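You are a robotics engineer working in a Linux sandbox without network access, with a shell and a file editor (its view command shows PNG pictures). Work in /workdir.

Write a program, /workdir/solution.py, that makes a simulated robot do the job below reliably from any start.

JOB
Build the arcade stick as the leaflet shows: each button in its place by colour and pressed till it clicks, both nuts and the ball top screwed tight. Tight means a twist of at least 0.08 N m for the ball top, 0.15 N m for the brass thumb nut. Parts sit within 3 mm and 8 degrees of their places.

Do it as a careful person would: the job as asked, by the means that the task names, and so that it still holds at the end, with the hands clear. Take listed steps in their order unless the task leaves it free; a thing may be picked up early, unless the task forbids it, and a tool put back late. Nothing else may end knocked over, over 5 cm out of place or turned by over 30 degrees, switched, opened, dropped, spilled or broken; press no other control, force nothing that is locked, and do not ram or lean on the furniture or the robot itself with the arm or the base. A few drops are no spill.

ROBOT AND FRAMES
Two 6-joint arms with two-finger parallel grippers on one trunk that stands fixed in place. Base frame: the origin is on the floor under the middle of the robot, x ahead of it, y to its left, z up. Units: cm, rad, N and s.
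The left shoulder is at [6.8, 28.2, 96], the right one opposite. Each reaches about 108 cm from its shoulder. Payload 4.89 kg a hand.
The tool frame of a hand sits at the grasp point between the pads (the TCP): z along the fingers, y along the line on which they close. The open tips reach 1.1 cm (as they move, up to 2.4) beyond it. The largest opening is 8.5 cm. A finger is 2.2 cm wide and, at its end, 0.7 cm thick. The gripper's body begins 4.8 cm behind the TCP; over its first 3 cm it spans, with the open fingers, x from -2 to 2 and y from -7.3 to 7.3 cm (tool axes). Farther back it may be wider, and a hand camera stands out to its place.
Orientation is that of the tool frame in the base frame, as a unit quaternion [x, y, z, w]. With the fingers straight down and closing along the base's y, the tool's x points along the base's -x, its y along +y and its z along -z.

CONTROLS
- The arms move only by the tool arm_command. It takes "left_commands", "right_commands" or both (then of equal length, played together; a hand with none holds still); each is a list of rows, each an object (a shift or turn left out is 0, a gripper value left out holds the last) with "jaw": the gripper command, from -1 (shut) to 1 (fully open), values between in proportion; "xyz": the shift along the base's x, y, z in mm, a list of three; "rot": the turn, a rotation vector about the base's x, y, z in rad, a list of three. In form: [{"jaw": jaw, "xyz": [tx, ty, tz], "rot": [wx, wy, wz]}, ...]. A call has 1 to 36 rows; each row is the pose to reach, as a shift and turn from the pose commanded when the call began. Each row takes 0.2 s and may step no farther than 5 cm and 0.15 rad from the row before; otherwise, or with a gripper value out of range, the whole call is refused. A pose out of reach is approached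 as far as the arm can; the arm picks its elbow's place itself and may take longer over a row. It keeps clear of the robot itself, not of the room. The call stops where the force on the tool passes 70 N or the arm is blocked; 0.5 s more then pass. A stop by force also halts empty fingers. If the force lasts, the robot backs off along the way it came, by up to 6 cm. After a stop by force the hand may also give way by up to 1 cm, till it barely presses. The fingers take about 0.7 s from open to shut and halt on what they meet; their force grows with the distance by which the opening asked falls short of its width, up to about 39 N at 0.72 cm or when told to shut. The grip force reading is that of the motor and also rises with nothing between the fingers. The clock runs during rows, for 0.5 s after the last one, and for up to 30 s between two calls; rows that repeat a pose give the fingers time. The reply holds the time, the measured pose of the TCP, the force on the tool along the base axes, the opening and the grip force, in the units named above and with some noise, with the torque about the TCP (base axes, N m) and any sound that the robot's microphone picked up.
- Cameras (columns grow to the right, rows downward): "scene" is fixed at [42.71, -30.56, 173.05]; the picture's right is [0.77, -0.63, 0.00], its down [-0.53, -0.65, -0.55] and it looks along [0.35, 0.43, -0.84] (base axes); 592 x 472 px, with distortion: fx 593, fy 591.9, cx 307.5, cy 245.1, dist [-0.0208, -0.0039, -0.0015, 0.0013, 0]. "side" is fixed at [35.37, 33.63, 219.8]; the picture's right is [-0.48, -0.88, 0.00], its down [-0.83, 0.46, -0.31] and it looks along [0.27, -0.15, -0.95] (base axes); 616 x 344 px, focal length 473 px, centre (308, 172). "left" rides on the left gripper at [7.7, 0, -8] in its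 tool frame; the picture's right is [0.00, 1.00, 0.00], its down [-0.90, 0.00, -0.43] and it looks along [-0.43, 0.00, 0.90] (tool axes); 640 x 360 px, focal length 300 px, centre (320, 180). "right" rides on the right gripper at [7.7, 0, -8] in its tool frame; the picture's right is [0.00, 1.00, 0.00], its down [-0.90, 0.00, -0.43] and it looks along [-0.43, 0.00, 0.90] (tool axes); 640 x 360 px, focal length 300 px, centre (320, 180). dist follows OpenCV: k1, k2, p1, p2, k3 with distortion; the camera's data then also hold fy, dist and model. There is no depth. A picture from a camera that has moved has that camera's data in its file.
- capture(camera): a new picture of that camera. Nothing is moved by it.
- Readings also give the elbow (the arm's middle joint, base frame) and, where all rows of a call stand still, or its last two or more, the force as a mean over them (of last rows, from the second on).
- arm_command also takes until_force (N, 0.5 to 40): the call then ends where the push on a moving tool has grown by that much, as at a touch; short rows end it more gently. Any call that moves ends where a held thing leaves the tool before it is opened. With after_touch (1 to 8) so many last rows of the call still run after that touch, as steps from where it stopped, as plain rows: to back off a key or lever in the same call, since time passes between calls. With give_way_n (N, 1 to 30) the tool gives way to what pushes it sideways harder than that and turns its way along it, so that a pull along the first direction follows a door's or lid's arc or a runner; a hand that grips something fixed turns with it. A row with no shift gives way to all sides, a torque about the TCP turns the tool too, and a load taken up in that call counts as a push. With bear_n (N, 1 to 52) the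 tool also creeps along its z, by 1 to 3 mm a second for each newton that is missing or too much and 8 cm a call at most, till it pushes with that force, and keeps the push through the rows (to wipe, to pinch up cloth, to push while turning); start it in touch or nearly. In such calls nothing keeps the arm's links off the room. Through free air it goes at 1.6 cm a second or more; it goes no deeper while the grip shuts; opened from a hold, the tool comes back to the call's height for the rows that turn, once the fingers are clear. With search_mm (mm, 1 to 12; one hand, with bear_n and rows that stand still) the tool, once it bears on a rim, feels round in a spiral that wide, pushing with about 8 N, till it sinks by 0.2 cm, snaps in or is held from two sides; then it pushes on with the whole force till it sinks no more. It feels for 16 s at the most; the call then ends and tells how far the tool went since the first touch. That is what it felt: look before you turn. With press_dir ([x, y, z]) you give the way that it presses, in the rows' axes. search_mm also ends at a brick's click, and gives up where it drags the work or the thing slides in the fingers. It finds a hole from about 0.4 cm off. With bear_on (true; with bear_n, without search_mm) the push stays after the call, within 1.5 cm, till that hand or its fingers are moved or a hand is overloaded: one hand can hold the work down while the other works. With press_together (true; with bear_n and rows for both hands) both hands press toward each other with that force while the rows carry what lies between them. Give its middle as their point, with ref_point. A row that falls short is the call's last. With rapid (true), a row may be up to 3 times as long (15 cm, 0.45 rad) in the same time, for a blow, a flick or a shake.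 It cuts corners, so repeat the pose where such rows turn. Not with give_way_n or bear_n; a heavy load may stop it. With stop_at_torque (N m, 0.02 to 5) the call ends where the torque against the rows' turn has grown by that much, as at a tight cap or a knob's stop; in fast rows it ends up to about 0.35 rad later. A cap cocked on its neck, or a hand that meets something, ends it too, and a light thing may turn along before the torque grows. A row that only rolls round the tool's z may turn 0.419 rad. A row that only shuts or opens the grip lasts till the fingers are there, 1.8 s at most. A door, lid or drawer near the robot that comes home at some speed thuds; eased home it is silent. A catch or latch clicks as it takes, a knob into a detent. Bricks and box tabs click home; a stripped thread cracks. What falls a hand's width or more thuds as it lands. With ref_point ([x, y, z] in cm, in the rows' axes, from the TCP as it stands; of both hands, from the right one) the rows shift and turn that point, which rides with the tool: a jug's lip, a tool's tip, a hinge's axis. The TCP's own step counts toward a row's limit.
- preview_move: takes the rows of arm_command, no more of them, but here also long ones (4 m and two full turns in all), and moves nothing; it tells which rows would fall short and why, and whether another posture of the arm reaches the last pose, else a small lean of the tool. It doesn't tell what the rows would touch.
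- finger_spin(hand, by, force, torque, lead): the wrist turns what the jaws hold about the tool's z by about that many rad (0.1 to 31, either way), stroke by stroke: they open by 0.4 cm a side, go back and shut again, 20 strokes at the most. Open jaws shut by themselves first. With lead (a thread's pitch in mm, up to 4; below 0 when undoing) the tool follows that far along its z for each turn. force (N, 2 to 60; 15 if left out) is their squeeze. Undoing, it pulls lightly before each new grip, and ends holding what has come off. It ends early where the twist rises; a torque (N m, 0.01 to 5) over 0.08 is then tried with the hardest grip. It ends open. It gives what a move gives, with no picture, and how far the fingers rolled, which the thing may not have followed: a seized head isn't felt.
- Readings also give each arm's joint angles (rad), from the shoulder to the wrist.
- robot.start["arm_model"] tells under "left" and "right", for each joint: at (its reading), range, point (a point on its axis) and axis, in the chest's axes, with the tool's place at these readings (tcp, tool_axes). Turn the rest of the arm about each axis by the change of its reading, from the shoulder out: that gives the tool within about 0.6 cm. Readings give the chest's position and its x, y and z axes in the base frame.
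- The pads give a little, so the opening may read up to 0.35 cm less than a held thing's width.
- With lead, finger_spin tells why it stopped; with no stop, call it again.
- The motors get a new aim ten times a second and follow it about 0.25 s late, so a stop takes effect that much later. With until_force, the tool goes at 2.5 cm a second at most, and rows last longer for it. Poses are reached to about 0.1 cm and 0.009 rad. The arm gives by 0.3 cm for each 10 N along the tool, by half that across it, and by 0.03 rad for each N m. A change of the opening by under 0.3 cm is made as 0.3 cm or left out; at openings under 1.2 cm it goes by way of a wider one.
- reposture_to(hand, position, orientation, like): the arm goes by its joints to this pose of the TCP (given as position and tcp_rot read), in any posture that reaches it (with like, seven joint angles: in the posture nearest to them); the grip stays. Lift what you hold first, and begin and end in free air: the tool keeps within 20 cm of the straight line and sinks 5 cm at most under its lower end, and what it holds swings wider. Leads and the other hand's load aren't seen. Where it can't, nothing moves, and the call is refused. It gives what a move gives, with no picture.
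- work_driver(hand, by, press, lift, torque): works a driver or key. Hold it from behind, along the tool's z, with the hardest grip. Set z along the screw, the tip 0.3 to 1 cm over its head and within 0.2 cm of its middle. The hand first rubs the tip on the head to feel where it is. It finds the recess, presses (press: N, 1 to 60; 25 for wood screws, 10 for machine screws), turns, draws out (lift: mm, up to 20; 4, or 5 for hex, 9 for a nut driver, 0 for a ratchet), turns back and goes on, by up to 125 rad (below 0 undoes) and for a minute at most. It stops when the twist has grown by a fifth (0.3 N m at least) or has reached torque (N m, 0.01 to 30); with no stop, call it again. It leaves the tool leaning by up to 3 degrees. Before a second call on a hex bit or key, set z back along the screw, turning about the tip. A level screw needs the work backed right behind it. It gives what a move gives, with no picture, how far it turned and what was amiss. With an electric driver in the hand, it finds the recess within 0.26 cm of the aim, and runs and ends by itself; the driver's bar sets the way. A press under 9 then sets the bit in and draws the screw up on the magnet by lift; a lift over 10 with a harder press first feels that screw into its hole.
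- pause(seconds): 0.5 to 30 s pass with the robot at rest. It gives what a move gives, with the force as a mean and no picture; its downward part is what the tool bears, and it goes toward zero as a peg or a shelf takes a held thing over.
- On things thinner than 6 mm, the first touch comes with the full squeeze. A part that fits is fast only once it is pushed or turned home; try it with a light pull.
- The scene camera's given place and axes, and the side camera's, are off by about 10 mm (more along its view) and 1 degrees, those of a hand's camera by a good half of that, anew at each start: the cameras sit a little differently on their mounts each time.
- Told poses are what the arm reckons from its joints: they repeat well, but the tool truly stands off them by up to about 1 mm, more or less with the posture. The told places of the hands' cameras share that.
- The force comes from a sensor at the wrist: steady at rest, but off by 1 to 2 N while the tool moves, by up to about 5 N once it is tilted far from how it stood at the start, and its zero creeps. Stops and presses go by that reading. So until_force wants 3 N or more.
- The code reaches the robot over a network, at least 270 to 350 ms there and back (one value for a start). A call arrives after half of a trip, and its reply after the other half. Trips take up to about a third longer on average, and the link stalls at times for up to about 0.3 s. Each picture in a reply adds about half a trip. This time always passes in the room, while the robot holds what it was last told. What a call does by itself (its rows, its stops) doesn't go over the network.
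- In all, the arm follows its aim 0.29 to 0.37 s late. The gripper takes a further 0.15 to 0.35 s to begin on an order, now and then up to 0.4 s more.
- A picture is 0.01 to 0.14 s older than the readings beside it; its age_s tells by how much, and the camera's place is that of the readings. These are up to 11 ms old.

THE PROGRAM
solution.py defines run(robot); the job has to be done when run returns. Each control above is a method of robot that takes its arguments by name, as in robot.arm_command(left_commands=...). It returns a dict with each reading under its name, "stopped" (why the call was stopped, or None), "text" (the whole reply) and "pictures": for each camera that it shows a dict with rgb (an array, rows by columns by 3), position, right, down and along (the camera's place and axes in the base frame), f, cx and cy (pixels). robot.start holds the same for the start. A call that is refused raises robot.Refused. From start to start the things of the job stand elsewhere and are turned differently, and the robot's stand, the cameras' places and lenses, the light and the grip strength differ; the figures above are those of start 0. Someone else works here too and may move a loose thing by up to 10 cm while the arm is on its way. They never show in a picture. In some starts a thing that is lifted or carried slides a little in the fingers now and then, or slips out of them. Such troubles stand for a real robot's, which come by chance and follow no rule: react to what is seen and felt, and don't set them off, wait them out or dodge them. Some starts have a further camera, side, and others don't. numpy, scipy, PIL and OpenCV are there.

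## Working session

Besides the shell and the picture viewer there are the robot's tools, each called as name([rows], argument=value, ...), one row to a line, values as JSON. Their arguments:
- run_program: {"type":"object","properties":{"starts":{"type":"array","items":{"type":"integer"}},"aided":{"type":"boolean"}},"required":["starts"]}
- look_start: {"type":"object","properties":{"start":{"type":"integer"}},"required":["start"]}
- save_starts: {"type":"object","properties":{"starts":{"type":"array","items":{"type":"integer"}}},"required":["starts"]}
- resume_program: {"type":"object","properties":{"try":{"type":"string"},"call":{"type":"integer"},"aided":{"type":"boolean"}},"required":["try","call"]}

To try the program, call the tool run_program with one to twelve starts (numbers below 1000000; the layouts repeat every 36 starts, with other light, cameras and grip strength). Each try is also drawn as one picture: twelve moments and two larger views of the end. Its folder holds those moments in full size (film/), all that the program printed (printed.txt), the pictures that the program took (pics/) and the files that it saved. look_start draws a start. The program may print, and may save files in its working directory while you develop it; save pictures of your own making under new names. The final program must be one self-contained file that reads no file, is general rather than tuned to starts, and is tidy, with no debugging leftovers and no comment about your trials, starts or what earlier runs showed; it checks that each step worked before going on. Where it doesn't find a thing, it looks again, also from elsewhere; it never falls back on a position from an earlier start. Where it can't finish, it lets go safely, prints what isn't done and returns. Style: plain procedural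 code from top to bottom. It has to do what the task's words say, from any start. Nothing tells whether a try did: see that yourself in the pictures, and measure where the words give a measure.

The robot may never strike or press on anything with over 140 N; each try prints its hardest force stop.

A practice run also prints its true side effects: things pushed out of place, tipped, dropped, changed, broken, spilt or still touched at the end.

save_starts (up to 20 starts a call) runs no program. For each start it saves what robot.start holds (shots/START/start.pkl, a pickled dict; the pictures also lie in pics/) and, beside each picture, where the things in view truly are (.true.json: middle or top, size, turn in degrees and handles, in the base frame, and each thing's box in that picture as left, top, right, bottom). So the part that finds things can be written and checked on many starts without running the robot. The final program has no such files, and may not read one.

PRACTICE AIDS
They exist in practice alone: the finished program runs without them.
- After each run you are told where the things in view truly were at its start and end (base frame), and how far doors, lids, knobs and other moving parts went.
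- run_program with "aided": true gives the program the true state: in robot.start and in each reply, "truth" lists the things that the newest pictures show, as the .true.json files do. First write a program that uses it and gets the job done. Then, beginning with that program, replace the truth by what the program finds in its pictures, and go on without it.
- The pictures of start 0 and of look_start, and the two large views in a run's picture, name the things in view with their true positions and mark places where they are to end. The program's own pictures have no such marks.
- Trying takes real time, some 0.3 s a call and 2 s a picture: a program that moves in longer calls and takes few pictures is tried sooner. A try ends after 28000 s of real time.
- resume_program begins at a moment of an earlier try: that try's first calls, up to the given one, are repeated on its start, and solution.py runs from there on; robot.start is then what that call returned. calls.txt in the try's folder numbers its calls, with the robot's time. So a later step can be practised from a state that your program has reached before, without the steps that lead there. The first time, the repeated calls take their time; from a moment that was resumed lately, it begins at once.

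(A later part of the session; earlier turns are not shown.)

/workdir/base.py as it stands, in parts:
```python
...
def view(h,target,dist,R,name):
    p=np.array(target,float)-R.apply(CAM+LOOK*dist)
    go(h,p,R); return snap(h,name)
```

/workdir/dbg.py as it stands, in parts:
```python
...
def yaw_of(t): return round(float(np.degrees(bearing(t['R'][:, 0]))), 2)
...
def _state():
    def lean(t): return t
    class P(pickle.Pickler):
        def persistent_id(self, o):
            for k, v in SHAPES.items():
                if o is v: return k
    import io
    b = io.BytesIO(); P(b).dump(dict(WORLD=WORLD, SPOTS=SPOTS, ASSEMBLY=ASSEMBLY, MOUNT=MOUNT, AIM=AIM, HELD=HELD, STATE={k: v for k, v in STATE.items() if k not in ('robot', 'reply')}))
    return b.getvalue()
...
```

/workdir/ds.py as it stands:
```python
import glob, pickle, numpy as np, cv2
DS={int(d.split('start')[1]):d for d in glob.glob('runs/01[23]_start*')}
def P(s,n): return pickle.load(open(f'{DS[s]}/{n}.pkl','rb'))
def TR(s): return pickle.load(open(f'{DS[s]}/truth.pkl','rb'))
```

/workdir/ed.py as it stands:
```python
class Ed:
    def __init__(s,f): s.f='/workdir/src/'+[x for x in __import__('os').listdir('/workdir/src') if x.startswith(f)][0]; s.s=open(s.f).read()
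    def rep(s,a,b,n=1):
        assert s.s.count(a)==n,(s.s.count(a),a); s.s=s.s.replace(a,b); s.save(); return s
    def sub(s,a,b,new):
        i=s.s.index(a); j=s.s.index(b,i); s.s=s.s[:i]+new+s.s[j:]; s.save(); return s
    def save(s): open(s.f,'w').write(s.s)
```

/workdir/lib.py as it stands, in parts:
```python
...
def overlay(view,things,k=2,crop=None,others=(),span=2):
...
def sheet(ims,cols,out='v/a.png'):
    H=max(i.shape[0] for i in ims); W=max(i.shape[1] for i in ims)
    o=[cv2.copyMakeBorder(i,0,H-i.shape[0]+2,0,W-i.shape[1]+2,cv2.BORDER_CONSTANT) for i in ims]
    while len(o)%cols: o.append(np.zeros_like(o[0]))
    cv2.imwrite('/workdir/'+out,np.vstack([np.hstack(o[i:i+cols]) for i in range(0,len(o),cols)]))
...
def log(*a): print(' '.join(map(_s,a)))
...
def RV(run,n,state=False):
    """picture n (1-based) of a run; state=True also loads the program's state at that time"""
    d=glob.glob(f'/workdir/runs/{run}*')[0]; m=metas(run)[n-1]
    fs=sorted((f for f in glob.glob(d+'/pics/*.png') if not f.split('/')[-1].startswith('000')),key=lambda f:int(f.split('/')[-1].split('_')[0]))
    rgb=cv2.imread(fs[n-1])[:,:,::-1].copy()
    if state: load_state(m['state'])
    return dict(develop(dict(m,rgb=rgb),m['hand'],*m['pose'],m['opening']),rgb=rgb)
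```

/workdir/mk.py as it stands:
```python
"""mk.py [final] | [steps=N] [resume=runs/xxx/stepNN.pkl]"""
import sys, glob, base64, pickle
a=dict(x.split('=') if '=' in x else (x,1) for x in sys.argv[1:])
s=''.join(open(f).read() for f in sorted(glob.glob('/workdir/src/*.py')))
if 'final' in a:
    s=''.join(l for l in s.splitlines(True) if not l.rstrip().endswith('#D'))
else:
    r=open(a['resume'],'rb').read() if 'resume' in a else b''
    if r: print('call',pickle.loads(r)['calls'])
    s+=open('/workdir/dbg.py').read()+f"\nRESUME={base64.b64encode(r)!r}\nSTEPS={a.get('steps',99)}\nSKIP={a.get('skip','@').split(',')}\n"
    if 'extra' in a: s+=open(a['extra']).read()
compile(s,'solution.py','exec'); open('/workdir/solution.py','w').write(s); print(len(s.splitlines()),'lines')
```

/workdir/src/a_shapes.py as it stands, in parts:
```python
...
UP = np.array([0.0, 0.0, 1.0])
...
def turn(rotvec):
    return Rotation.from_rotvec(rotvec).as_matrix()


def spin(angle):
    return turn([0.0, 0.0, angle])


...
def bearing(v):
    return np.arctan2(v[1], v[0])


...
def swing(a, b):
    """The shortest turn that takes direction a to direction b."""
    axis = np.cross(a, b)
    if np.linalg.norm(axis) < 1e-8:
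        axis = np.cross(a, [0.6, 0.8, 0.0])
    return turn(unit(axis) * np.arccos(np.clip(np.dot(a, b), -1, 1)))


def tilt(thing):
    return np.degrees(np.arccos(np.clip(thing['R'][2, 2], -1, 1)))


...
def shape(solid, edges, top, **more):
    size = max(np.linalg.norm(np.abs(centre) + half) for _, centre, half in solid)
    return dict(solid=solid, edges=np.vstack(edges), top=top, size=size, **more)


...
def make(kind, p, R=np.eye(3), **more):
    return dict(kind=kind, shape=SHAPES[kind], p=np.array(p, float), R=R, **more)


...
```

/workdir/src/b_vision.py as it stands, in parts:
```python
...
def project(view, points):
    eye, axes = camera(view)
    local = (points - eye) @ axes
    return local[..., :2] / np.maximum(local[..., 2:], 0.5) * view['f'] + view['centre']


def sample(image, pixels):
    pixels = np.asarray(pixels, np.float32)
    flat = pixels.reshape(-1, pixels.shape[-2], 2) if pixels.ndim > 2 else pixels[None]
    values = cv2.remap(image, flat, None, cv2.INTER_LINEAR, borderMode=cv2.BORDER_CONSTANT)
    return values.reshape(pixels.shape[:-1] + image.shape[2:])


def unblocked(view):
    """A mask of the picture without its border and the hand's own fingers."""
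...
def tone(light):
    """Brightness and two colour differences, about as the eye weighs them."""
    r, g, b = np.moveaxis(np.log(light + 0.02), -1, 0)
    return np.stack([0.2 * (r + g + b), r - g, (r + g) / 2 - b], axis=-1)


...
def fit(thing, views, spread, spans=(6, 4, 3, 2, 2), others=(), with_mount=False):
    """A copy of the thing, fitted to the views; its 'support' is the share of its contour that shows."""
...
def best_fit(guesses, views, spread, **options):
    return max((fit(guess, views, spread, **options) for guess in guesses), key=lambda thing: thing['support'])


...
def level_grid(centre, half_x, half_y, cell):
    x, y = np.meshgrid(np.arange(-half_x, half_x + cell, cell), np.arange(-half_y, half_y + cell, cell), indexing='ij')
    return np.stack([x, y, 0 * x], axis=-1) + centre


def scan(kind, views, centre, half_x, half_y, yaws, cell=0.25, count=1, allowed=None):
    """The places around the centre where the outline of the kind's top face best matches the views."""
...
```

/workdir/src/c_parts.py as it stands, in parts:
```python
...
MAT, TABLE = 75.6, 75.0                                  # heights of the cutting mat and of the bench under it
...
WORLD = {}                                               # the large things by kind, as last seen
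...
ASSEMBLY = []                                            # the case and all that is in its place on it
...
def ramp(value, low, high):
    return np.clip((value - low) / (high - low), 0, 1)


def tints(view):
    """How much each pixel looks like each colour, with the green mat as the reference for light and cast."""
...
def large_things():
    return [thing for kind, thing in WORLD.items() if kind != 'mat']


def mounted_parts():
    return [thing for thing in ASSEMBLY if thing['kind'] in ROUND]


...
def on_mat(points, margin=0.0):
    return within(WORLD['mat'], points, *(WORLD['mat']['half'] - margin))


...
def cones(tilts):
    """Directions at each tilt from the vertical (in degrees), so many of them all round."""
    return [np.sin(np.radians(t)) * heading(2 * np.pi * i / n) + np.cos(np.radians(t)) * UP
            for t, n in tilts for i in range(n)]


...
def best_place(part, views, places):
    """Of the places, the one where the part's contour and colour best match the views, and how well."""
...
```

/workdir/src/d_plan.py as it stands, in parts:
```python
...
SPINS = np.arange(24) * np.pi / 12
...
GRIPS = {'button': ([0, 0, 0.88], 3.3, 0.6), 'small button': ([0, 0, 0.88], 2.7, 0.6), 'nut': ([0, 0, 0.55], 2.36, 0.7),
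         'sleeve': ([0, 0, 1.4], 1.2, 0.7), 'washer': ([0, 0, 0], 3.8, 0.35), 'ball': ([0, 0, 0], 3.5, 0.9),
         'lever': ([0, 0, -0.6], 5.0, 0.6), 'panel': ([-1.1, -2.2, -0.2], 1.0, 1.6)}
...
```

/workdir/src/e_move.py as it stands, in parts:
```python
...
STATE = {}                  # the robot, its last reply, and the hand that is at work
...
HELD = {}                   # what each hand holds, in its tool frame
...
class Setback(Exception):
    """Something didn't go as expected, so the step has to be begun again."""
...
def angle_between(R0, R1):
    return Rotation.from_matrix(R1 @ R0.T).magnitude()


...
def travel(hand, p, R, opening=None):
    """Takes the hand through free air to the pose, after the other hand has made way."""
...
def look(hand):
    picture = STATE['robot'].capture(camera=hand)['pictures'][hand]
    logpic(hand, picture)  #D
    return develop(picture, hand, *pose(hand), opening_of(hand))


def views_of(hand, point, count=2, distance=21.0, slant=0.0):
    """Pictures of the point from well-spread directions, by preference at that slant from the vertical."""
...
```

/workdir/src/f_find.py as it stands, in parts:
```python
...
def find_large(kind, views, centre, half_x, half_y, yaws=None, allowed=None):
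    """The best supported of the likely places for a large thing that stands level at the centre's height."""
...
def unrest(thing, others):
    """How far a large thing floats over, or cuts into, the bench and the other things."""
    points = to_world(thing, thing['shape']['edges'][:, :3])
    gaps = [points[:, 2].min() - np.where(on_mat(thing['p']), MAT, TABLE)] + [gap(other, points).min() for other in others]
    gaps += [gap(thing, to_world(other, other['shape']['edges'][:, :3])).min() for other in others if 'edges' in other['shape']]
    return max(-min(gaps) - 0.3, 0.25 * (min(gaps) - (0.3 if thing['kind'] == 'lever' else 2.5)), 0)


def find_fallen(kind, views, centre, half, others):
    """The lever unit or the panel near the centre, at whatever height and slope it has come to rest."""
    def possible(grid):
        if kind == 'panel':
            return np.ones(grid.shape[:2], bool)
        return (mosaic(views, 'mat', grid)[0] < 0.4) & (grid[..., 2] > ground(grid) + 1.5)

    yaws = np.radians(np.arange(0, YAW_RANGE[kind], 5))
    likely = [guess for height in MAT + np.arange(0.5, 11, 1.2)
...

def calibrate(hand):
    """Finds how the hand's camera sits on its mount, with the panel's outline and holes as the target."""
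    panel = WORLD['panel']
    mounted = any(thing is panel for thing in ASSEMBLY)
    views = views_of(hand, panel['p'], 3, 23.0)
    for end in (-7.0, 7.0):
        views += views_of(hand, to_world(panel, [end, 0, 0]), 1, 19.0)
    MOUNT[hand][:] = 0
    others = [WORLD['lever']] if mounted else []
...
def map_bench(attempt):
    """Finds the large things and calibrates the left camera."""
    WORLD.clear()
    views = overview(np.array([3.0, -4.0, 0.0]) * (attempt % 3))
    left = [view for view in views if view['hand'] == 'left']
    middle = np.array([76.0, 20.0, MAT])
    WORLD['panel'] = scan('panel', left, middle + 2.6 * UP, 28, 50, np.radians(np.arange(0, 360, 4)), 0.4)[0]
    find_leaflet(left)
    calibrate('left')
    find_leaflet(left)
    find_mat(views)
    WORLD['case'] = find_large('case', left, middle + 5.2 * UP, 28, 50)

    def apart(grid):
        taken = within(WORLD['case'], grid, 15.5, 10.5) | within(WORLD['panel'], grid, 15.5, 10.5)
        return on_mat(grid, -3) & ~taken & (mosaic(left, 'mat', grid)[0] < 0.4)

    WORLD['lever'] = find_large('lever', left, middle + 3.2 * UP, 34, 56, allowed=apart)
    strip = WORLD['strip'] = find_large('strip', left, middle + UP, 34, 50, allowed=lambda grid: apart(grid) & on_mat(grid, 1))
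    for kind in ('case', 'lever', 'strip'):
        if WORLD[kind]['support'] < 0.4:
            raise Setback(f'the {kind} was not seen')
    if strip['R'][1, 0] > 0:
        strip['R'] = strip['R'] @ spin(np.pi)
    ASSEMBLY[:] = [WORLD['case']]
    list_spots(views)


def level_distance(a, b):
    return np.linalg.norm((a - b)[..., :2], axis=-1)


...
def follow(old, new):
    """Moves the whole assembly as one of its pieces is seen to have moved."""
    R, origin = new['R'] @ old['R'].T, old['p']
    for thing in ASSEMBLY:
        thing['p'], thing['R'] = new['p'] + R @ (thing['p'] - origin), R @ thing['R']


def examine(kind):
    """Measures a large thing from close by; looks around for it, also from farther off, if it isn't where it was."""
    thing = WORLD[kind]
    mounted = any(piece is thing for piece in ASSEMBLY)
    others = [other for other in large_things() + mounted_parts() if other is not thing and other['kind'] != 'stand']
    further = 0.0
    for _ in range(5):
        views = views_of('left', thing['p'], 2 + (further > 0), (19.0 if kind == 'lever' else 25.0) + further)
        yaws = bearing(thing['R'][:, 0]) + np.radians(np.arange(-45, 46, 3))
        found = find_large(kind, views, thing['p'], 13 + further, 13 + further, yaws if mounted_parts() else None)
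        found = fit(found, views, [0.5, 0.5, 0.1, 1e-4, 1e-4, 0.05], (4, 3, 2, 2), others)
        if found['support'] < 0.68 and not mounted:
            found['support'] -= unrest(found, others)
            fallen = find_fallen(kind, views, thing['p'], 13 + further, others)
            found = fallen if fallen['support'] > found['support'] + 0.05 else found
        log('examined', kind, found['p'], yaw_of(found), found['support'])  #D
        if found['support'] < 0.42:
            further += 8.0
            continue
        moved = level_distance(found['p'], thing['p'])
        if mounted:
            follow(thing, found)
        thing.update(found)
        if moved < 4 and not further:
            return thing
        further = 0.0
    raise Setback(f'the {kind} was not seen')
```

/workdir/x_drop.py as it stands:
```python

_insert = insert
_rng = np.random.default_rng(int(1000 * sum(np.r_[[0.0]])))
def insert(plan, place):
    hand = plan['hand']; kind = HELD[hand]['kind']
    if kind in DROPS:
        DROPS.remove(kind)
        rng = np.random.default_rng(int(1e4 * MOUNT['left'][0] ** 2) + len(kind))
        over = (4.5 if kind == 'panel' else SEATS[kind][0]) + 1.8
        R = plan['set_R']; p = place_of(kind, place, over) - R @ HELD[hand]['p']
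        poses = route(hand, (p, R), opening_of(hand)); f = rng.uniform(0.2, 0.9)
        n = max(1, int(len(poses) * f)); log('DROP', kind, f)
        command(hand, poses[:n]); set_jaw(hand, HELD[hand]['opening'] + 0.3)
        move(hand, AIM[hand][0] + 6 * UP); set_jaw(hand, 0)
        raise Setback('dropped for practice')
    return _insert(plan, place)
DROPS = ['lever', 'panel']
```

```bash
cd /workdir && cat > e1.py <<'E'
from ed import Ed
f=Ed('f')
f.sub('''def find_fallen(''','''def calibrate''','''def newly_covered():
    """Takes the first pictures of the bench again; gives the place where something has appeared since."""
    grid = level_grid(WORLD['mat']['p'] + 3.5 * UP, 26, 54, 0.4)
    total, cover = np.zeros(grid.shape[:2]), np.full(grid.shape[:2], 0.5)
    for old in STATE['first views']:
        travel('left', old['tool_p'], old['tool_R'], 0.0)
        new = look('left')
        before, after = (tone(sample(cv2.blur(view['light'], (5, 5)), project(view, grid))) for view in (old, new))
        pixels = project(new, grid)
        seen = sample(unblocked(new), pixels) > 0.99
        change = np.linalg.norm(after - before - np.median((after - before)[seen], axis=0), axis=2)
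        total += seen * ramp(change, 0.08, 0.25) * (1 - sample(tints(new)['mat'], pixels))
        cover += seen
    score = cv2.GaussianBlur(total / cover * on_mat(grid, -6), (0, 0), 4)
    log('newly covered', grid[np.unravel_index(score.argmax(), score.shape)], score.max())  #D
    return grid[np.unravel_index(score.argmax(), score.shape)]


def find_tumbled(kind, views, centre, attitudes, others):
    """The large thing within a few centimetres of the centre, lying about as one of the attitudes has it."""
    places = np.vstack([level_grid(centre + height * UP, 3.6, 3.6, 0.2).reshape(-1, 3) for height in np.arange(-3.6, 6, 0.3)])
    guesses = [make(kind, centre, R) for R in attitudes]
    for guess in guesses:
        guess['p'], guess['merit'] = best_place(guess, views, places)
    guesses.sort(key=lambda guess: 0.1 * unrest(guess, others) - guess['merit'])
    fits = [fit(guess, views, [1, 1, 1, 0.2, 0.2, 0.2], (9, 6, 4, 4, 3, 3, 2, 2, 2), others) for guess in guesses[:12]]
    best = max((dict(found, support=found['support'] - unrest(found, others)) for found in fits), key=lambda found: found['support'])
    log('tumbled', kind, best['p'], tilt(best), best['support'], unrest(best, others))  #D
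    return best


def find_fallen(kind, centre, others):
    """The lever unit or the panel, at whatever height and slope it has come to rest."""
    if kind == 'lever':
        centre = newly_covered()
        views = views_of('left', centre, 3, 24.0, 0.4)
        attitudes = [swing(UP, axis) @ spin(yaw) for axis in cones([(0, 1), (20, 6), (40, 10), (60, 12)]) for yaw in SPINS[:6]]
        attitudes += [spin(yaw) @ turn([0, slope, 0]) for yaw in SPINS for slope in np.radians([75, 90, 105])]
        return find_tumbled(kind, views, centre, attitudes, others)
    views = views_of('left', centre, 3, 30.0)
    level = max((scan(kind, views, np.r_[centre[:2], height], 20, 20, np.radians(np.arange(0, 360, 5)), 0.4)[0]
                 for height in MAT + np.arange(0.5, 11, 1.2)), key=lambda guess: guess['score'])
    attitudes = [swing(UP, axis) @ level['R'] for axis in cones([(0, 1), (7, 6), (14, 10), (21, 12)])]
    return find_tumbled(kind, views, level['p'], attitudes, others)


''')
i=f.s.index('def examine(')
f.s=f.s[:i]+'''def examine(kind):
    """Measures a large thing from close by; looks around for it, also from farther off, if it isn't where it was."""
    thing = WORLD[kind]
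    mounted = any(piece is thing for piece in ASSEMBLY)
    others = [other for other in large_things() + mounted_parts() if other is not thing and other['kind'] != 'stand']
    further = 0.0
    for _ in range(4):
        views = views_of('left', thing['p'], 2 + (further > 0), (19.0 if kind == 'lever' else 25.0) + further)
        yaws = bearing(thing['R'][:, 0]) + np.radians(np.arange(-45, 46, 3))
        found = find_large(kind, views, thing['p'], 13 + further, 13 + further, yaws if mounted_parts() else None)
        found = fit(found, views, [0.5, 0.5, 0.1, 1e-4, 1e-4, 0.05], (4, 3, 2, 2), others)
        rough = further > 0 or level_distance(found['p'], thing['p']) > 4
        if found['support'] < 0.68 and not mounted:
            fallen = find_fallen(kind, thing['p'], others)
            if fallen['support'] > found['support'] - unrest(found, others) - 0.05:
                found, rough = fallen, False
        log('examined', kind, found['p'], yaw_of(found), found['support'])  #D
        further += 8.0
        if found['support'] > 0.4:
            if mounted:
                follow(thing, found)
            thing.update(found)
            if not rough:
                return thing
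            further = 0.0
    raise Setback(f'the {kind} was not seen')
'''
f.save()
f.rep('''    left = [view for view in views if view['hand'] == 'left']
''','''    left = STATE['first views'] = [view for view in views if view['hand'] == 'left']
''')
s=open('dbg.py').read()
s=s.replace("if k not in ('robot', 'reply')","if k not in ('robot', 'reply', 'first views')")
open('dbg.py','w').write(s)
E
python3 e1.py; cat > t9.py <<'E'
from lib import *
views=[RV('020_start1',n,True) for n in (21,22)]
others=[WORLD['case'],WORLD['panel'],WORLD['strip'],WORLD['leaflet']]; t=time.time()
attitudes = [swing(UP, axis) @ spin(yaw) for axis in cones([(0, 1), (20, 6), (40, 10), (60, 12)]) for yaw in SPINS[:6]]
attitudes += [spin(yaw) @ turn([0, slope, 0]) for yaw in SPINS for slope in np.radians([75, 90, 105])]
f=find_tumbled('lever',views,np.array([71.5,42,79.1]),attitudes,others); print(time.time()-t)
ims=[overlay(v,[f],3,(f['p'],90),others) for v in views]
v=RV('020_start3',58,True); p,R=v['tool_p'],v['tool_R']; held=HELD['left']
close=dict(v,at=(v['at']-p)@R,axes=R.T@v['axes'],tool_p=np.zeros(3),tool_R=np.eye(3))
for spans,spread in (((6,4,3,2,2),[.07,.03,.07,.02,.12,.02]),((14,9,6,4,3,2,2),[.15,.1,.15,.2,.2,.1])):
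  for rolls in ((0,),(-.3,-.15,0,.15,.3)):
    pivot=held['p']+held['R']@GRIPS['panel'][0]
    g=[dict(held,p=pivot+turn([a,0,0])@(held['p']-pivot)+far*UP,R=turn([a,0,0])@held['R']) for far in np.arange(.25,1.6,.15) for a in rolls]
    s=best_fit(g,[close],spread,spans=spans); print(s['p']-held['p'],np.degrees(Rotation.from_matrix(s['R']@held['R'].T).as_rotvec()),s['support'])
ims.append(overlay(close,[s],1.5)); sheet(ims,3)
E
python3 t9.py
```

```text
Traceback (most recent call last):
  File "/workdir/t9.py", line 6, in <module>
    f=find_tumbled('lever',views,np.array([71.5,42,79.1]),attitudes,others); print(time.time()-t)
  File "/workdir/src/f_find.py", line 95, in find_tumbled
    guess['p'], guess['merit'] = best_place(guess, views, places)
                                 ~~~~~~~~~~^^^^^^^^^^^^^^^^^^^^^^
  File "/workdir/src/c_parts.py", line 182, in best_place
    score += sample(match, shifts + wide)
             ~~~~~~^^^^^^^^^^^^^^^^^^^^^^
  File "/workdir/src/b_vision.py", line 31, in sample
    values = cv2.remap(image, flat, None, cv2.INTER_LINEAR, borderMode=cv2.BORDER_CONSTANT)
cv2.error: OpenCV(4.12.0) /io/opencv/modules/imgproc/src/imgwarp.cpp:1713: error: (-215:Assertion failed) dst.cols < SHRT_MAX && dst.rows < SHRT_MAX && src.cols < SHRT_MAX && src.rows < SHRT_MAX in function 'remap'
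```

View /workdir/v/a.png

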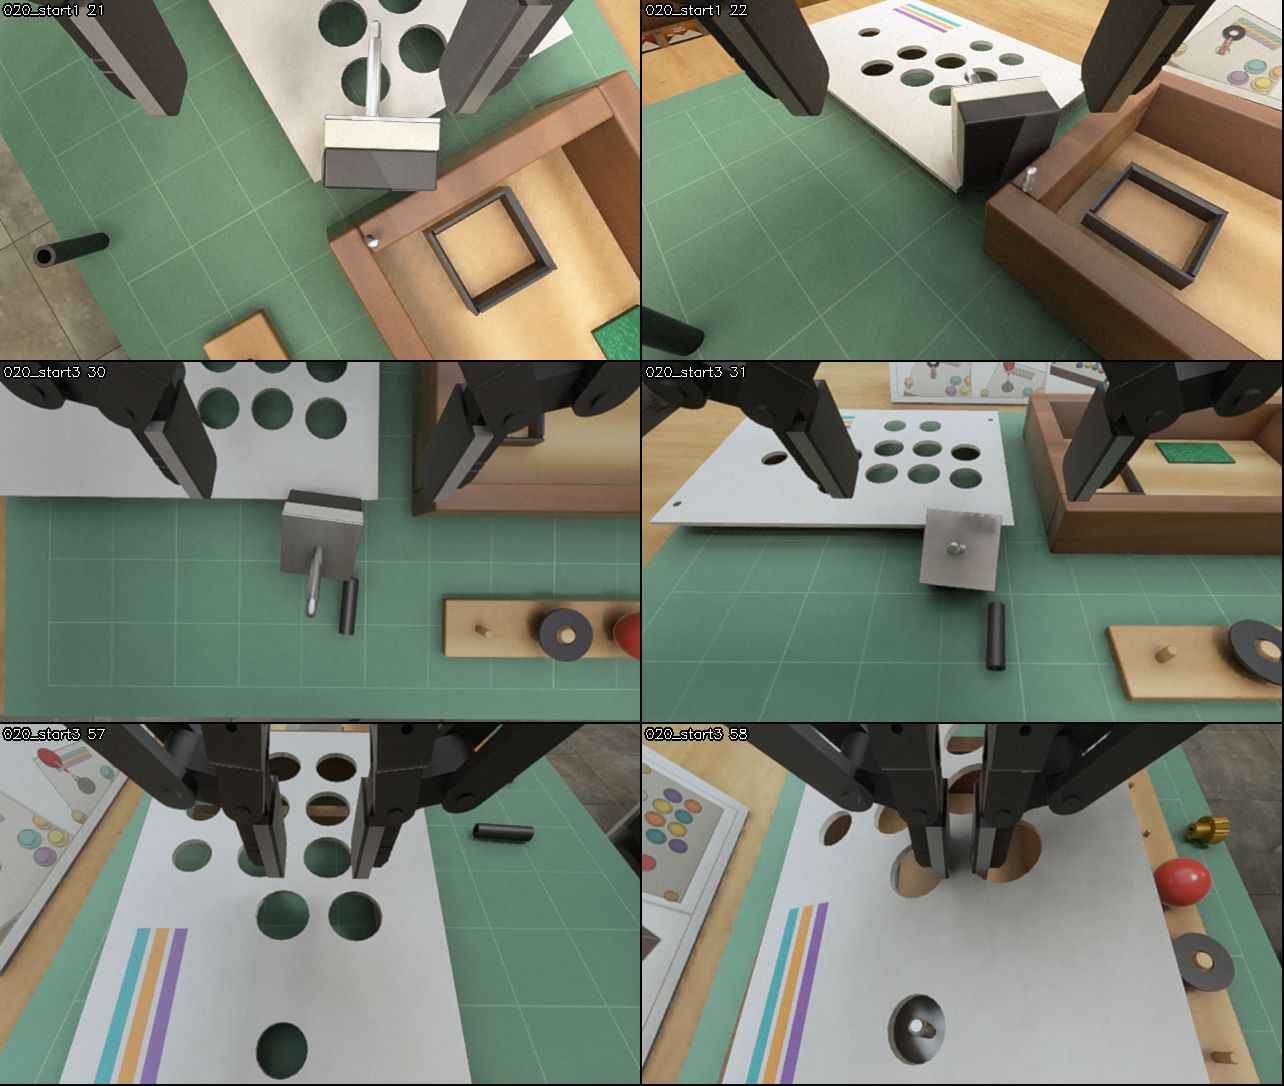

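```bash
cd /workdir && python3 - <<'E'
from ed import Ed
Ed('f').rep("3.6, 3.6, 0.2).reshape(-1, 3) for height in np.arange(-3.6, 6, 0.3)])","3.5, 3.5, 0.25).reshape(-1, 3) for height in np.arange(-3.6, 6, 0.3)])")
E
python3 t9.py
```

```text
tumbled lever [72.38 42.95 80.62] 89.44 0.55 0
19.2892804145813
[ 0.01 -0.    1.33] [ 0.84  0.47 -0.01] 0.18156687289109727
[ 0.   -0.03  1.48] [15.87 -0.69  0.69] 0.5537959967573588
[0.01 0.02 1.33] [ 1.02  0.8  -0.25] 0.18424183638038574
[ 0.21 -0.1   2.08] [22.57 -1.9   0.27] 0.8642267447047058
```

```bash
cd /workdir && cat > st.py <<'E'
import glob,sys,re,collections,numpy as np
D=collections.defaultdict(list)
for f in [f for r in sys.argv[1:] for f in glob.glob(f'runs/{r}*/log.txt')]:
    k=None
    for l in open(f):
        if l.startswith('take'): k=' '.join(l.split(' lean')[0].split()[2:])
        if l.startswith('  in hand'): D['inhand '+k].append(float(l.split()[-1]))
        if l.startswith('  hover'): D['hover '+k].append(float(l.split()[-2]))
        if l.startswith('  base'): D['base'].append(float(l.split()[-1]))
        if l.startswith('examined'): D[' '.join(l.split()[:2])].append(float(l.split()[-1]))
for k in sorted(D): print(k,len(D[k]),np.sort(D[k])[:4],np.median(D[k]))
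E
python3 st.py 018 019
```

```text
base 240 [0.55 0.61 0.61 0.61] 0.89
examined case 39 [0.66 0.67 0.67 0.68] 0.76
examined lever 19 [0.75 0.75 0.75 0.76] 0.82
examined panel 33 [0.77 0.78 0.79 0.8 ] 0.88
hover ball 50 [0.32 0.38 0.41 0.42] 0.67
hover button 147 [0.01 0.04 0.05 0.08] 0.65
hover lever 18 [0.76 0.8  0.82 0.83] 0.85
hover nut 32 [0.22 0.24 0.25 0.27] 0.765
hover panel 17 [0.73 0.81 0.88 0.89] 0.9
hover sleeve 19 [0.56 0.68 0.69 0.72] 0.81
hover small button 39 [0.02 0.03 0.04 0.5 ] 0.6
hover washer 13 [0.59 0.6  0.61 0.65] 0.77
inhand ball 48 [0.42 0.51 0.54 0.58] 0.655
inhand button 143 [0.45 0.45 0.45 0.46] 0.59
inhand lever 17 [0.52 0.63 0.64 0.67] 0.73
inhand nut 26 [0.48 0.51 0.58 0.58] 0.66
inhand panel 17 [0.21 0.78 0.8  0.81] 0.84
inhand sleeve 19 [0.59 0.67 0.69 0.71] 0.77
inhand small button 36 [0.25 0.31 0.31 0.33] 0.48
inhand washer 14 [0.6  0.68 0.68 0.68] 0.72
```

```bash
cd /workdir && grep -B3 -A8 "take left panel" runs/01[89]*/log.txt | grep -A5 -B1 "in hand.* 0.21$" | cut -c1-160
```

```text
runs/019_start76/log.txt-  [pic 27 call 65]
runs/019_start76/log.txt-  in hand [ 0.01 -0.    0.01] [-0.08 -0.23 -0.08] 0.21
runs/019_start76/log.txt-  SLID? [0.01 0.   0.68] [1.   0.77 0.09] 0.82
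runs/019_start76/log.txt-  ADOPTED
runs/019_start76/log.txt-  aim miss [0.   0.04 0.04] [-0.2   0.02  0.07]
--
runs/019_start77/log.txt-  [pic 25 call 59]
```

```bash
cd /workdir && python3 - <<'E'
from ed import Ed
Ed('d').rep("'panel': ([-1.1, -2.2, -0.2], 1.0, 1.6)","'panel': ([-1.1, -2.2, -0.2], 1.0, 2.0)")
g=Ed('g')
g.rep("np.arange(0.25, 1.6, 0.15)]","np.arange(0.25, 1.8, 0.15)]")
g.rep("""    if held['kind'] == 'panel' or np.linalg.norm(seen['p'] - held['p']) > 0.17 or angle_between(seen['R'], held['R']) > 0.05:
""","""    moved = np.linalg.norm(seen['p'] - held['p']) > 0.17 or angle_between(seen['R'], held['R']) > 0.05
    if seen['support'] > 0.35 and (moved or held['kind'] == 'panel'):
""")
E
python3 mk.py steps=3 extra=x_drop.py
cat > lg2.sh <<'E'
#!/bin/bash
# lg2.sh rundir [from-line] [width]: one line per step
grep -v -E "^spots|^  level|leaflet|^mat|^mount|^large|^False|aim miss|examined case|stroke|twist|identify|${4:-^xxx}" runs/$1/log.txt | tr -d '\n' | sed 's/  \[pic \([0-9]*\) call [0-9]*\]/ p\1/g; s/==/\n==/g; s/ left [0-9]* try/ try/g; s/  */ /g' | sed -n "${2:-3},\$p" | cut -c1-${3:-700}; echo
E
chmod +x lg2.sh
```

```text
1838 lines
```

run_program(starts=[1,3,0,9,10,18])

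```text
start 1: the program ran to its end; ended at 573 s after 237 calls; force stops 0; side effects: none; picture: runs/021_start1/film.png
truly, at the start (base frame, cm): arcade stick case middle [76.4, 25.0, 78.9], turned -90.0 degrees; lever unit middle [53.8, 60.2, 79.8], turned -6.0 degrees; button panel middle [77.4, 56.0, 78.0], turned -90.0 degrees; shaft sleeve middle [53.7, 45.9, 77.7], turned -122.0 degrees; dust washer middle [58.9, 28.5, 77.9], turned -90.0 degrees; arcade button middle [92.6, -14.7, 76.8], turned 148.0 degrees; arcade button middle [72.1, 5.6, 77.1], turned 25.0 degrees; arcade button middle [84.4, 4.5, 77.1], turned -90.0 degrees; arcade button middle [77.8, -10.5, 77.1], turned 3.0 degrees; arcade button middle [72.2, -2.6, 77.1], turned 175.0 degrees; arcade button middle [76.9, -2.3, 77.1], turned -90.0 degrees; arcade button middle [79.3, -23.9, 76.6], turned 141.0 degrees; arcade button middle [92.4, -4.5, 76.9], turned -178.0 degrees; small arcade button middle [86.3, -7.6, 77.1], turned -124.0 degrees; small arcade button middle [76.9, 4.5, 77.1], turned -90.0 degrees; ball top middle [65.7, 22.1, 77.3], turned -8.0 degrees
truly, at the end (base frame, cm): arcade stick case middle [76.4, 25.0, 78.9], turned -90.0 degrees; lever unit middle [75.8, 32.7, 80.6], turned 90.0 degrees; button panel middle [76.3, 25.1, 81.0], turned 90.0 degrees; shaft sleeve middle [53.7, 45.9, 77.7], turned -122.0 degrees; dust washer middle [58.9, 28.5, 77.9], turned -90.0 degrees; arcade button middle [92.6, -14.7, 76.8], turned 149.0 degrees; arcade button middle [72.1, 5.6, 77.1], turned 25.0 degrees; arcade button middle [84.4, 4.5, 77.1], turned -90.0 degrees; arcade button middle [77.8, -10.5, 77.1], turned 3.0 degrees; arcade button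 middle [72.2, -2.6, 77.1], turned 175.0 degrees; arcade button middle [76.9, -2.3, 77.1], turned -90.0 degrees; arcade button middle [79.3, -23.9, 76.6], turned 141.0 degrees; arcade button middle [92.4, -4.5, 76.9], turned -178.0 degrees; small arcade button middle [86.3, -7.6, 77.1], turned -124.0 degrees; small arcade button middle [76.9, 4.5, 77.1], turned -90.0 degrees; ball top middle [65.7, 22.1, 77.3], turned -8.0 degrees
Trouble with the lever unit: dropped for practice.
Trouble with the panel: dropped for practice.
Trouble with the panel: the panel does not sit in its place.
Trouble with the panel: the panel does not sit in its place.
Trouble with the panel: the panel does not sit in its place.
Trouble with the panel: the panel does not sit in its place.
Not done: the panel

start 3: the program ran to its end; ended at 1335 s after 431 calls; force stops 0; side effects: none; picture: runs/021_start3/film.png
truly, at the start (base frame, cm): arcade stick case middle [86.4, 5.0, 78.9], turned -90.0 degrees; lever unit middle [71.6, 37.6, 79.8], turned -167.0 degrees; button panel middle [87.4, 36.0, 78.0], turned -90.0 degrees; shaft sleeve middle [73.6, 23.6, 77.7], turned 153.0 degrees; dust washer middle [68.9, 8.5, 77.9], turned -90.0 degrees; arcade button middle [96.5, -39.6, 77.1], turned -1.0 degrees; arcade button middle [79.4, -15.5, 77.1], turned -90.0 degrees; arcade button middle [95.0, -12.4, 77.1], turned 161.0 degrees; arcade button middle [84.9, -27.4, 77.1], turned -102.0 degrees; arcade button middle [79.4, -22.3, 77.1], turned -90.0 degrees; arcade button middle [86.9, -22.3, 77.1], turned -90.0 degrees; arcade button middle [82.8, -36.5, 77.1], turned -70.0 degrees; arcade button middle [102.7, -21.0, 76.8], turned -47.0 degrees; small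 arcade button middle [98.1, -27.8, 77.1], turned -31.0 degrees; small arcade button middle [87.4, -13.1, 77.1], turned 153.0 degrees; ball top middle [68.9, 3.0, 78.3], turned -90.0 degrees
truly, at the end (base frame, cm): arcade stick case middle [86.4, 5.0, 78.9], turned -90.0 degrees; lever unit middle [82.8, 18.0, 85.0], turned 111.0 degrees; button panel middle [87.4, 36.0, 78.0], turned -90.0 degrees; shaft sleeve middle [73.6, 23.6, 77.7], turned 153.0 degrees; dust washer middle [68.9, 8.5, 77.9], turned -90.0 degrees; arcade button middle [96.5, -39.6, 77.1], turned -1.0 degrees; arcade button middle [79.4, -15.5, 77.1], turned -90.0 degrees; arcade button middle [95.0, -12.4, 77.1], turned 161.0 degrees; arcade button middle [84.9, -27.4, 77.1], turned -102.0 degrees; arcade button middle [79.4, -22.3, 77.1], turned -90.0 degrees; arcade button middle [86.9, -22.3, 77.1], turned -90.0 degrees; arcade button middle [82.8, -36.5, 77.1], turned -70.0 degrees; arcade button middle [102.7, -21.0, 76.8], turned -47.0 degrees; small arcade button middle [98.1, -27.8, 77.1], turned -31.0 degrees; small arcade button middle [87.4, -13.1, 77.1], turned 153.0 degrees; ball top middle [68.9, 3.0, 78.3], turned -90.0 degrees
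Trouble with the lever unit: dropped for practice.
Trouble with the lever unit: the lever was not seen.
Trouble with the lever unit: the lever was not seen.
Trouble with the lever unit: the lever was not seen.
Trouble with the lever unit: the lever was not seen.
Not done: the lever unit; the panel

start 0: the program ran to its end; ended at 469 s after 171 calls; force stops 0; side effects: none; picture: runs/021_start0/film.png
truly, at the start (base frame, cm): arcade stick case middle [86.4, 20.0, 78.9], turned -90.0 degrees; lever unit middle [65.6, 60.1, 79.8], turned -164.0 degrees; button panel middle [87.4, 51.0, 78.0], turned -90.0 degrees; shaft sleeve middle [70.6, 32.9, 77.7], turned 31.0 degrees; dust washer middle [68.9, 23.5, 77.9], turned -90.0 degrees; arcade button middle [94.5, -17.3, 77.1], turned -135.0 degrees; arcade button middle [76.5, 0.5, 77.1], turned 100.0 degrees; arcade button middle [94.4, -0.5, 77.1], turned -90.0 degrees; arcade button middle [83.4, -12.1, 77.1], turned -88.0 degrees; arcade button middle [79.4, -7.3, 77.1], turned -90.0 degrees; arcade button middle [86.9, -7.3, 77.1], turned -90.0 degrees; arcade button middle [89.7, -28.8, 76.6], turned 17.0 degrees; arcade button middle [94.4, -7.3, 77.1], turned -90.0 degrees; small arcade button middle [100.9, -9.7, 77.1], turned 14.0 degrees; small arcade button middle [86.9, -0.5, 77.1], turned -90.0 degrees; ball top middle [68.9, 18.0, 78.3], turned -90.0 degrees
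truly, at the end (base frame, cm): arcade stick case middle [86.4, 20.0, 78.9], turned -90.0 degrees; lever unit middle [85.8, 27.7, 80.6], turned 0.0 degrees; button panel middle [85.8, 34.3, 81.5], turned -93.0 degrees; shaft sleeve middle [70.6, 32.9, 77.7], turned 31.0 degrees; dust washer middle [68.9, 23.5, 77.9], turned -90.0 degrees; arcade button middle [94.5, -17.3, 77.1], turned -135.0 degrees; arcade button middle [76.5, 0.5, 77.1], turned 100.0 degrees; arcade button middle [94.4, -0.5, 77.1], turned -90.0 degrees; arcade button middle [83.4, -12.1, 77.1], turned -88.0 degrees; arcade button middle [79.4, -7.3, 77.1], turned -90.0 degrees; arcade button middle [86.9, -7.3, 77.1], turned -90.0 degrees; arcade button middle [89.7, -28.8, 76.6], turned 17.0 degrees; arcade button middle [94.4, -7.3, 77.1], turned -90.0 degrees; small arcade button middle [100.9, -9.7, 77.1], turned 14.0 degrees; small arcade button middle [86.9, -0.5, 77.1], turned -90.0 degrees; ball top middle [68.9, 18.0, 78.3], turned -90.0 degrees
Trouble with the lever unit: dropped for practice.
Trouble with the panel: dropped for practice.
Trouble with the panel: the panel can not be reached.
Trouble with the panel: the panel can not be reached.
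Trouble with the panel: the panel can not be reached.
Trouble with the panel: the panel can not be reached.
Not done: the panel

start 9: the program ran to its end; ended at 541 s after 207 calls; force stops 0; side effects: none; picture: runs/021_start9/film.png
truly, at the start (base frame, cm): arcade stick case middle [81.3, 11.9, 78.9], turned -90.0 degrees; lever unit middle [66.1, 48.4, 79.8], turned 107.0 degrees; button panel middle [82.4, 42.9, 78.0], turned -90.0 degrees; shaft sleeve middle [93.1, 21.6, 77.7], turned -161.0 degrees; dust washer middle [63.8, 15.4, 77.9], turned -90.0 degrees; arcade button middle [83.7, -35.8, 76.6], turned 156.0 degrees; arcade button middle [68.1, -8.1, 77.1], turned 72.0 degrees; arcade button middle [89.2, -8.7, 77.1], turned -90.0 degrees; arcade button middle [81.6, -22.2, 77.1], turned -90.0 degrees; arcade button middle [68.6, -16.0, 77.1], turned 168.0 degrees; arcade button middle [81.6, -15.4, 77.1], turned -90.0 degrees; arcade button middle [71.4, -25.7, 77.1], turned 124.0 degrees; arcade button middle [93.9, -14.1, 77.1], turned -42.0 degrees; small arcade button middle [86.8, -22.2, 77.1], turned 94.0 degrees; small arcade button middle [81.7, -8.6, 77.1], turned -90.0 degrees; ball top middle [63.7, 9.9, 78.3], turned -90.0 degrees
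truly, at the end (base frame, cm): arcade stick case middle [81.3, 11.9, 78.9], turned -90.0 degrees; lever unit middle [80.7, 19.6, 80.6], turned 180.0 degrees; button panel middle [81.5, 23.6, 83.0], turned -88.0 degrees; shaft sleeve middle [93.1, 21.6, 77.7], turned -161.0 degrees; dust washer middle [63.8, 15.4, 77.9], turned -90.0 degrees; arcade button middle [83.7, -35.8, 76.6], turned 156.0 degrees; arcade button middle [68.1, -8.1, 77.1], turned 72.0 degrees; arcade button middle [89.2, -8.7, 77.1], turned -90.0 degrees; arcade button middle [81.6, -22.2, 77.1], turned -90.0 degrees; arcade button middle [68.6, -16.0, 77.1], turned 168.0 degrees; arcade button middle [81.6, -15.4, 77.1], turned -90.0 degrees; arcade button middle [71.4, -25.7, 77.1], turned 124.0 degrees; arcade button middle [93.9, -14.1, 77.1], turned -42.0 degrees; small arcade button middle [86.8, -22.2, 77.1], turned 94.0 degrees; small arcade button middle [81.7, -8.6, 77.1], turned -90.0 degrees; ball top middle [63.8, 9.9, 78.3], turned -90.0 degrees
Trouble with the lever unit: dropped for practice.
Trouble with the lever unit: the hand was stopped on its way.
Trouble with the panel: dropped for practice.
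Trouble with the panel: the panel can not be reached.
Trouble with the panel: the panel can not be reached.
Trouble with the panel: the panel can not be reached.
Trouble with the panel: the panel can not be reached.
Not done: the panel

start 10: the program ran to its end; ended at 376 s after 144 calls; force stops 0; side effects: none; picture: runs/021_start10/film.png
truly, at the start (base frame, cm): arcade stick case middle [81.4, 15.0, 78.9], turned -90.0 degrees; lever unit middle [68.9, 45.4, 79.8], turned -88.0 degrees; button panel middle [82.4, 46.0, 78.0], turned -90.0 degrees; shaft sleeve middle [67.6, 33.7, 77.7], turned 60.0 degrees; dust washer middle [63.9, 18.5, 77.9], turned -90.0 degrees; arcade button middle [89.4, -25.9, 77.1], turned -90.0 degrees; arcade button middle [74.4, -5.5, 77.1], turned -90.0 degrees; arcade button middle [89.4, -5.5, 77.1], turned -90.0 degrees; arcade button middle [81.9, -19.1, 77.1], turned -90.0 degrees; arcade button middle [67.7, -9.8, 77.1], turned 157.0 degrees; arcade button middle [80.3, -11.0, 77.1], turned 37.0 degrees; arcade button middle [81.5, -28.3, 77.1], turned -18.0 degrees; arcade button middle [87.1, -13.6, 77.1], turned -33.0 degrees; small arcade button middle [89.4, -19.1, 77.1], turned -90.0 degrees; small arcade button middle [81.9, -5.5, 77.1], turned -90.0 degrees; ball top middle [58.1, 20.2, 77.3], turned 147.0 degrees
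truly, at the end (base frame, cm): arcade stick case middle [81.3, 15.0, 78.9], turned -90.0 degrees; lever unit middle [80.7, 22.8, 80.6], turned 180.0 degrees; button panel middle [81.3, 15.0, 81.0], turned -90.0 degrees; shaft sleeve middle [67.6, 33.7, 77.7], turned 60.0 degrees; dust washer middle [63.9, 18.5, 77.9], turned -90.0 degrees; arcade button middle [89.4, -25.9, 77.1], turned -90.0 degrees; arcade button middle [74.4, -5.5, 77.1], turned -90.0 degrees; arcade button middle [89.4, -5.5, 77.1], turned -90.0 degrees; arcade button middle [81.9, -19.1, 77.1], turned -90.0 degrees; arcade button middle [67.7, -9.8, 77.1], turned 157.0 degrees; arcade button middle [80.3, -11.0, 77.1], turned 37.0 degrees; arcade button middle [81.5, -28.3, 77.1], turned -18.0 degrees; arcade button middle [87.1, -13.6, 77.1], turned -33.0 degrees; small arcade button middle [89.4, -19.1, 77.1], turned -90.0 degrees; small arcade button middle [81.9, -5.5, 77.1], turned -90.0 degrees; ball top middle [58.1, 20.2, 77.3], turned 147.0 degrees
Trouble with the lever unit: dropped for practice.
Trouble with the panel: dropped for practice.
The arcade stick is built.

start 18: the program ran to its end; ended at 424 s after 155 calls; force stops 0; side effects: none; picture: runs/021_start18/film.png
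truly, at the start (base frame, cm): arcade stick case middle [81.1, 25.9, 78.9], turned 89.0 degrees; lever unit middle [60.0, 51.4, 79.8], turned -138.0 degrees; button panel middle [82.4, 56.0, 78.0], turned -90.0 degrees; shaft sleeve middle [93.8, 34.2, 77.7], turned 42.0 degrees; dust washer middle [63.9, 28.5, 77.9], turned -90.0 degrees; arcade button middle [86.3, -22.0, 76.9], turned 41.0 degrees; arcade button middle [76.4, 4.6, 77.1], turned -74.0 degrees; arcade button middle [89.4, 4.5, 77.1], turned -90.0 degrees; arcade button middle [81.0, -9.9, 77.1], turned 178.0 degrees; arcade button middle [67.1, 0.2, 77.1], turned 153.0 degrees; arcade button middle [78.0, -1.7, 77.1], turned 103.0 degrees; arcade button middle [80.1, -15.4, 77.1], turned 141.0 degrees; arcade button middle [92.8, -2.3, 77.1], turned -78.0 degrees; small arcade button middle [88.3, -11.0, 77.1], turned -116.0 degrees; small arcade button middle [83.9, 4.6, 77.1], turned 105.0 degrees; ball top middle [62.9, 20.3, 78.3], turned -15.0 degrees
truly, at the end (base frame, cm): arcade stick case middle [81.1, 25.9, 78.9], turned 89.0 degrees; lever unit middle [80.8, 22.5, 78.8], turned -34.0 degrees; button panel middle [82.4, 56.0, 78.0], turned -90.0 degrees; shaft sleeve middle [93.8, 34.2, 77.7], turned 42.0 degrees; dust washer middle [63.9, 28.5, 77.9], turned -90.0 degrees; arcade button middle [86.3, -22.0, 76.9], turned 41.0 degrees; arcade button middle [76.4, 4.6, 77.1], turned -74.0 degrees; arcade button middle [89.4, 4.5, 77.1], turned -90.0 degrees; arcade button middle [81.0, -9.9, 77.1], turned 178.0 degrees; arcade button middle [67.1, 0.2, 77.1], turned 153.0 degrees; arcade button middle [78.0, -1.7, 77.1], turned 103.0 degrees; arcade button middle [80.1, -15.4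, 77.1], turned 141.0 degrees; arcade button middle [92.8, -2.3, 77.1], turned -78.0 degrees; small arcade button middle [88.3, -11.0, 77.1], turned -116.0 degrees; small arcade button middle [83.9, 4.6, 77.1], turned 105.0 degrees; ball top middle [62.9, 20.3, 78.3], turned -15.0 degrees
Trouble with the lever unit: dropped for practice.
Trouble with the lever unit: the lever can not be reached.
Trouble with the lever unit: the lever can not be reached.
Trouble with the lever unit: the lever can not be reached.
Trouble with the lever unit: the lever can not be reached.
Not done: the lever unit; the panel
```

```bash
cd /workdir
./lg2.sh 021_start1 4 620 "examined case|width|base|hover" | head -5; ./lg2.sh 021_start3 4 520 | head -1;  ./lg2.sh 021_start0 4 420 "width|base|hover" | head -3; ./lg2.sh 021_start9 4 560 "width|base|hover"| head -4; ./lg2.sh 021_start18 4 420 | head -1
```

```text
== the lever unit try 1 call 45 t 109.80 real 128 p19 p20 p21 p22 p23 p24 p25 p26 p27newly covered [74.4 34.2 79.1] 0.82 p28 p29 p30tumbled lever [74.54 34.1 80.69] 0.17 0.81 0examined lever [74.54 34.1 80.69] -1.08 0.81take left lever lean [0.17 0. 0. ] cost 0.31 roll 84.33 p31 p32 in hand [ 0.03 -0. -0.03] [-0.08 0.13 0.04] 0.73 short 0.00 [0.05 0.03 0. ] p33 p34placed lever [ 0.03 -0.02 -0.06] 90.01 0.81
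== the panel try 0 call 86 t 225.20 real 305 p35 p36 p37 p38examined panel [77.33 55.97 78.12] -90.04 0.93take left panel lean [0. 0. 0.] cost 0.28 roll 66.74 p39DROP panel 0.79TROUBLE dropped for practice
== the panel try 1 call 104 t 262.20 real 350 p40 p41 p42 p43 p44 p45 p46 p47 p48 p49 p50 p51 p52 p53 p54tumbled panel [76.27 25.04 81.13] 0.09 0.90 0examined panel [76.27 25.04 81.13] -89.92 0.90take left panel lean [0.09 0. 0. ] cost 0.31 roll -87.84 p55 p56 in hand [ 0. -0.01 -0.03] [0.24 0.13 0.05] 0.81 ADOPTED short -0.09 [ 0.1 -0. -0.09] p57 p58placed panel [ 0.12 -0. -0.59] 0.10 0.87TROUBLE the panel does not sit in its place
== the panel try 2 call 152 t 382.40 real 505 p59 p60 p61 p62examined panel [76.36 25.05 81.11] -89.75 0.90take left panel lean [0. 0. 0.] cost 0.31 roll -87.69 p63 p64 in hand [-0.01 0.01 -0.01] [0.05 0.06 0.19] 0.80 ADOPTED short -0.16 [-0. -0. -0.16] p65 p66placed panel [-0.05 0.03 -0.58] -0.13 0.90TROUBLE the panel does not sit in its place
== the panel try 3 call 177 t 432.00 real 566 p67 p68 p69 p70examined panel [76.3 25.08 81.1 ] -89.91 0.90take left panel lean [0. 0. 0.] cost 0.31 roll 92.12 p71 p72 in hand [ 0.01 -0.01 -0.02] [-0.12 -0.2 -0.19] 0.84 ADOPTED short 0.57 [ 0.06 -0.02 0.57] p73 p74placed panel [-0. -0.04 0.08] -0.33 0.29TROUBLE the panel does not sit in its place
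== the lever unit try 1 call 45 t 110.30 real 133 p19 p20 p21 p22 p23 p24 p25 p26 p27newly covered [83.4 17.4 79.1] 0.69 p28 p29 p30tumbled lever [82.78 17.9 83.87] 0.23 0.32 0examined lever [82.78 17.9 83.87] 39.35 0.32 p31 p32 p33 p34 p35 p36 p37 p38newly covered [83.4 17.4 79.1] 0.71 p39 p40 p41tumbled lever [82.78 17.88 83.86] 0.49 0.33 0examined lever [82.78 17.88 83.86] 38.99 0.33 p42 p43 p44 p45 p46 p47 p48 p49newly covered [83.4 17.4 79.1] 0.69 p50 p51 p52tumbled lever [82.79 17.89 83.87] 0.23 0.34 0examine
== the lever unit try 1 call 45 t 108.70 real 131 p19 p20 p21 p22 p23 p24 p25 p26 p27newly covered [73.8 38.2 79.1] 0.60 p28 p29 p30tumbled lever [73.28 39.11 78.05] 89.98 0.49 0examined lever [73.28 39.11 78.05] 37.16 0.49take left lever lean [ 59.98 -30. 0. ] cost 6.50 roll 83.73 p31 p32 in hand [-0.01 -0.02 0.01] [ 0.02 -0.4 -0.06] 0.55 short 0.00 [-0.01 -0. 0. ] p33 p34placed lever [-0.01 -0.03 -0.02] 180.00 0.79
== the panel try 0 call 87 t 230.80 real 318 p35 p36 p37 p38examined panel [87.49 51.01 78.21] -90.01 0.88take left panel lean [0. 0. 0.] cost 0.29 roll 73.08 p39DROP panel 0.62TROUBLE dropped for practice
== the panel try 1 call 105 t 272.20 real 365 p40 p41 p42 p43 p44 p45 p46tumbled panel [85.84 34.37 81.74] 22.62 0.85 0examined panel [85.84 34.37 81.74] -93.18 0.85TROUBLE the panel can not be reached
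== the lever unit try 1 call 45 t 103.70 real 127 p19 p20 p21 p22 p23 p24 p25 p26 p27newly covered [81.83 17.72 79.1 ] 0.79 p28 p29 p30tumbled lever [81.23 19.11 80.65] 62.65 0.42 0examined lever [81.23 19.11 80.65] 6.60 0.42take left lever lean [39.52 24. 0. ] cost 4.51 roll -87.46 p31TROUBLE the hand was stopped on its way
== the lever unit try 2 call 81 t 206.70 real 301 p32 p33 p34 p35 p36 p37 p38 p39 p40newly covered [81.43 18.12 79.1 ] 0.76 p41 p42 p43tumbled lever [81.15 16.23 80.23] 81.84 0.60 0examined lever [81.15 16.23 80.23] -88.96 0.60take left lever lean [ 39.84 -42. 0. ] cost 6.47 roll -56.81 p44 p45 in hand [-0.01 0. -0.01] [-0.08 -0.6 0.14] 0.70 short 1.04 [0.04 0.05 1.04] searched 0.01 [-0.05 0.09 0.01] p46 p47placed lever [-0.01 -0.03 -0.05] 179.94 0.81
== the panel try 0 call 123 t 324.10 real 451 p48 p49 p50 p51examined panel [82.51 42.9 78.28] -90.29 0.88take left panel lean [0. 0. 0.] cost 0.31 roll 77.77 p52DROP panel 0.66TROUBLE dropped for practice
== the panel try 1 call 141 t 365.30 real 494 p53 p54 p55 p56 p57 p58 p59tumbled panel [81.64 23.8 83.22] 29.23 0.87 0examined panel [81.64 23.8 83.22] -88.52 0.87TROUBLE the panel can not be reached
== the lever unit try 1 call 45 t 107.00 real 130 p19 p20 p21 p22 p23 p24 p25 p26 p27newly covered [78.2 23.8 79.1] 0.78 p28 p29 p30tumbled lever [79.95 23.07 78.93] 95.64 0.50 0examined lever [79.95 23.07 78.93] 146.19 0.50TROUBLE the lever can not be reached
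```

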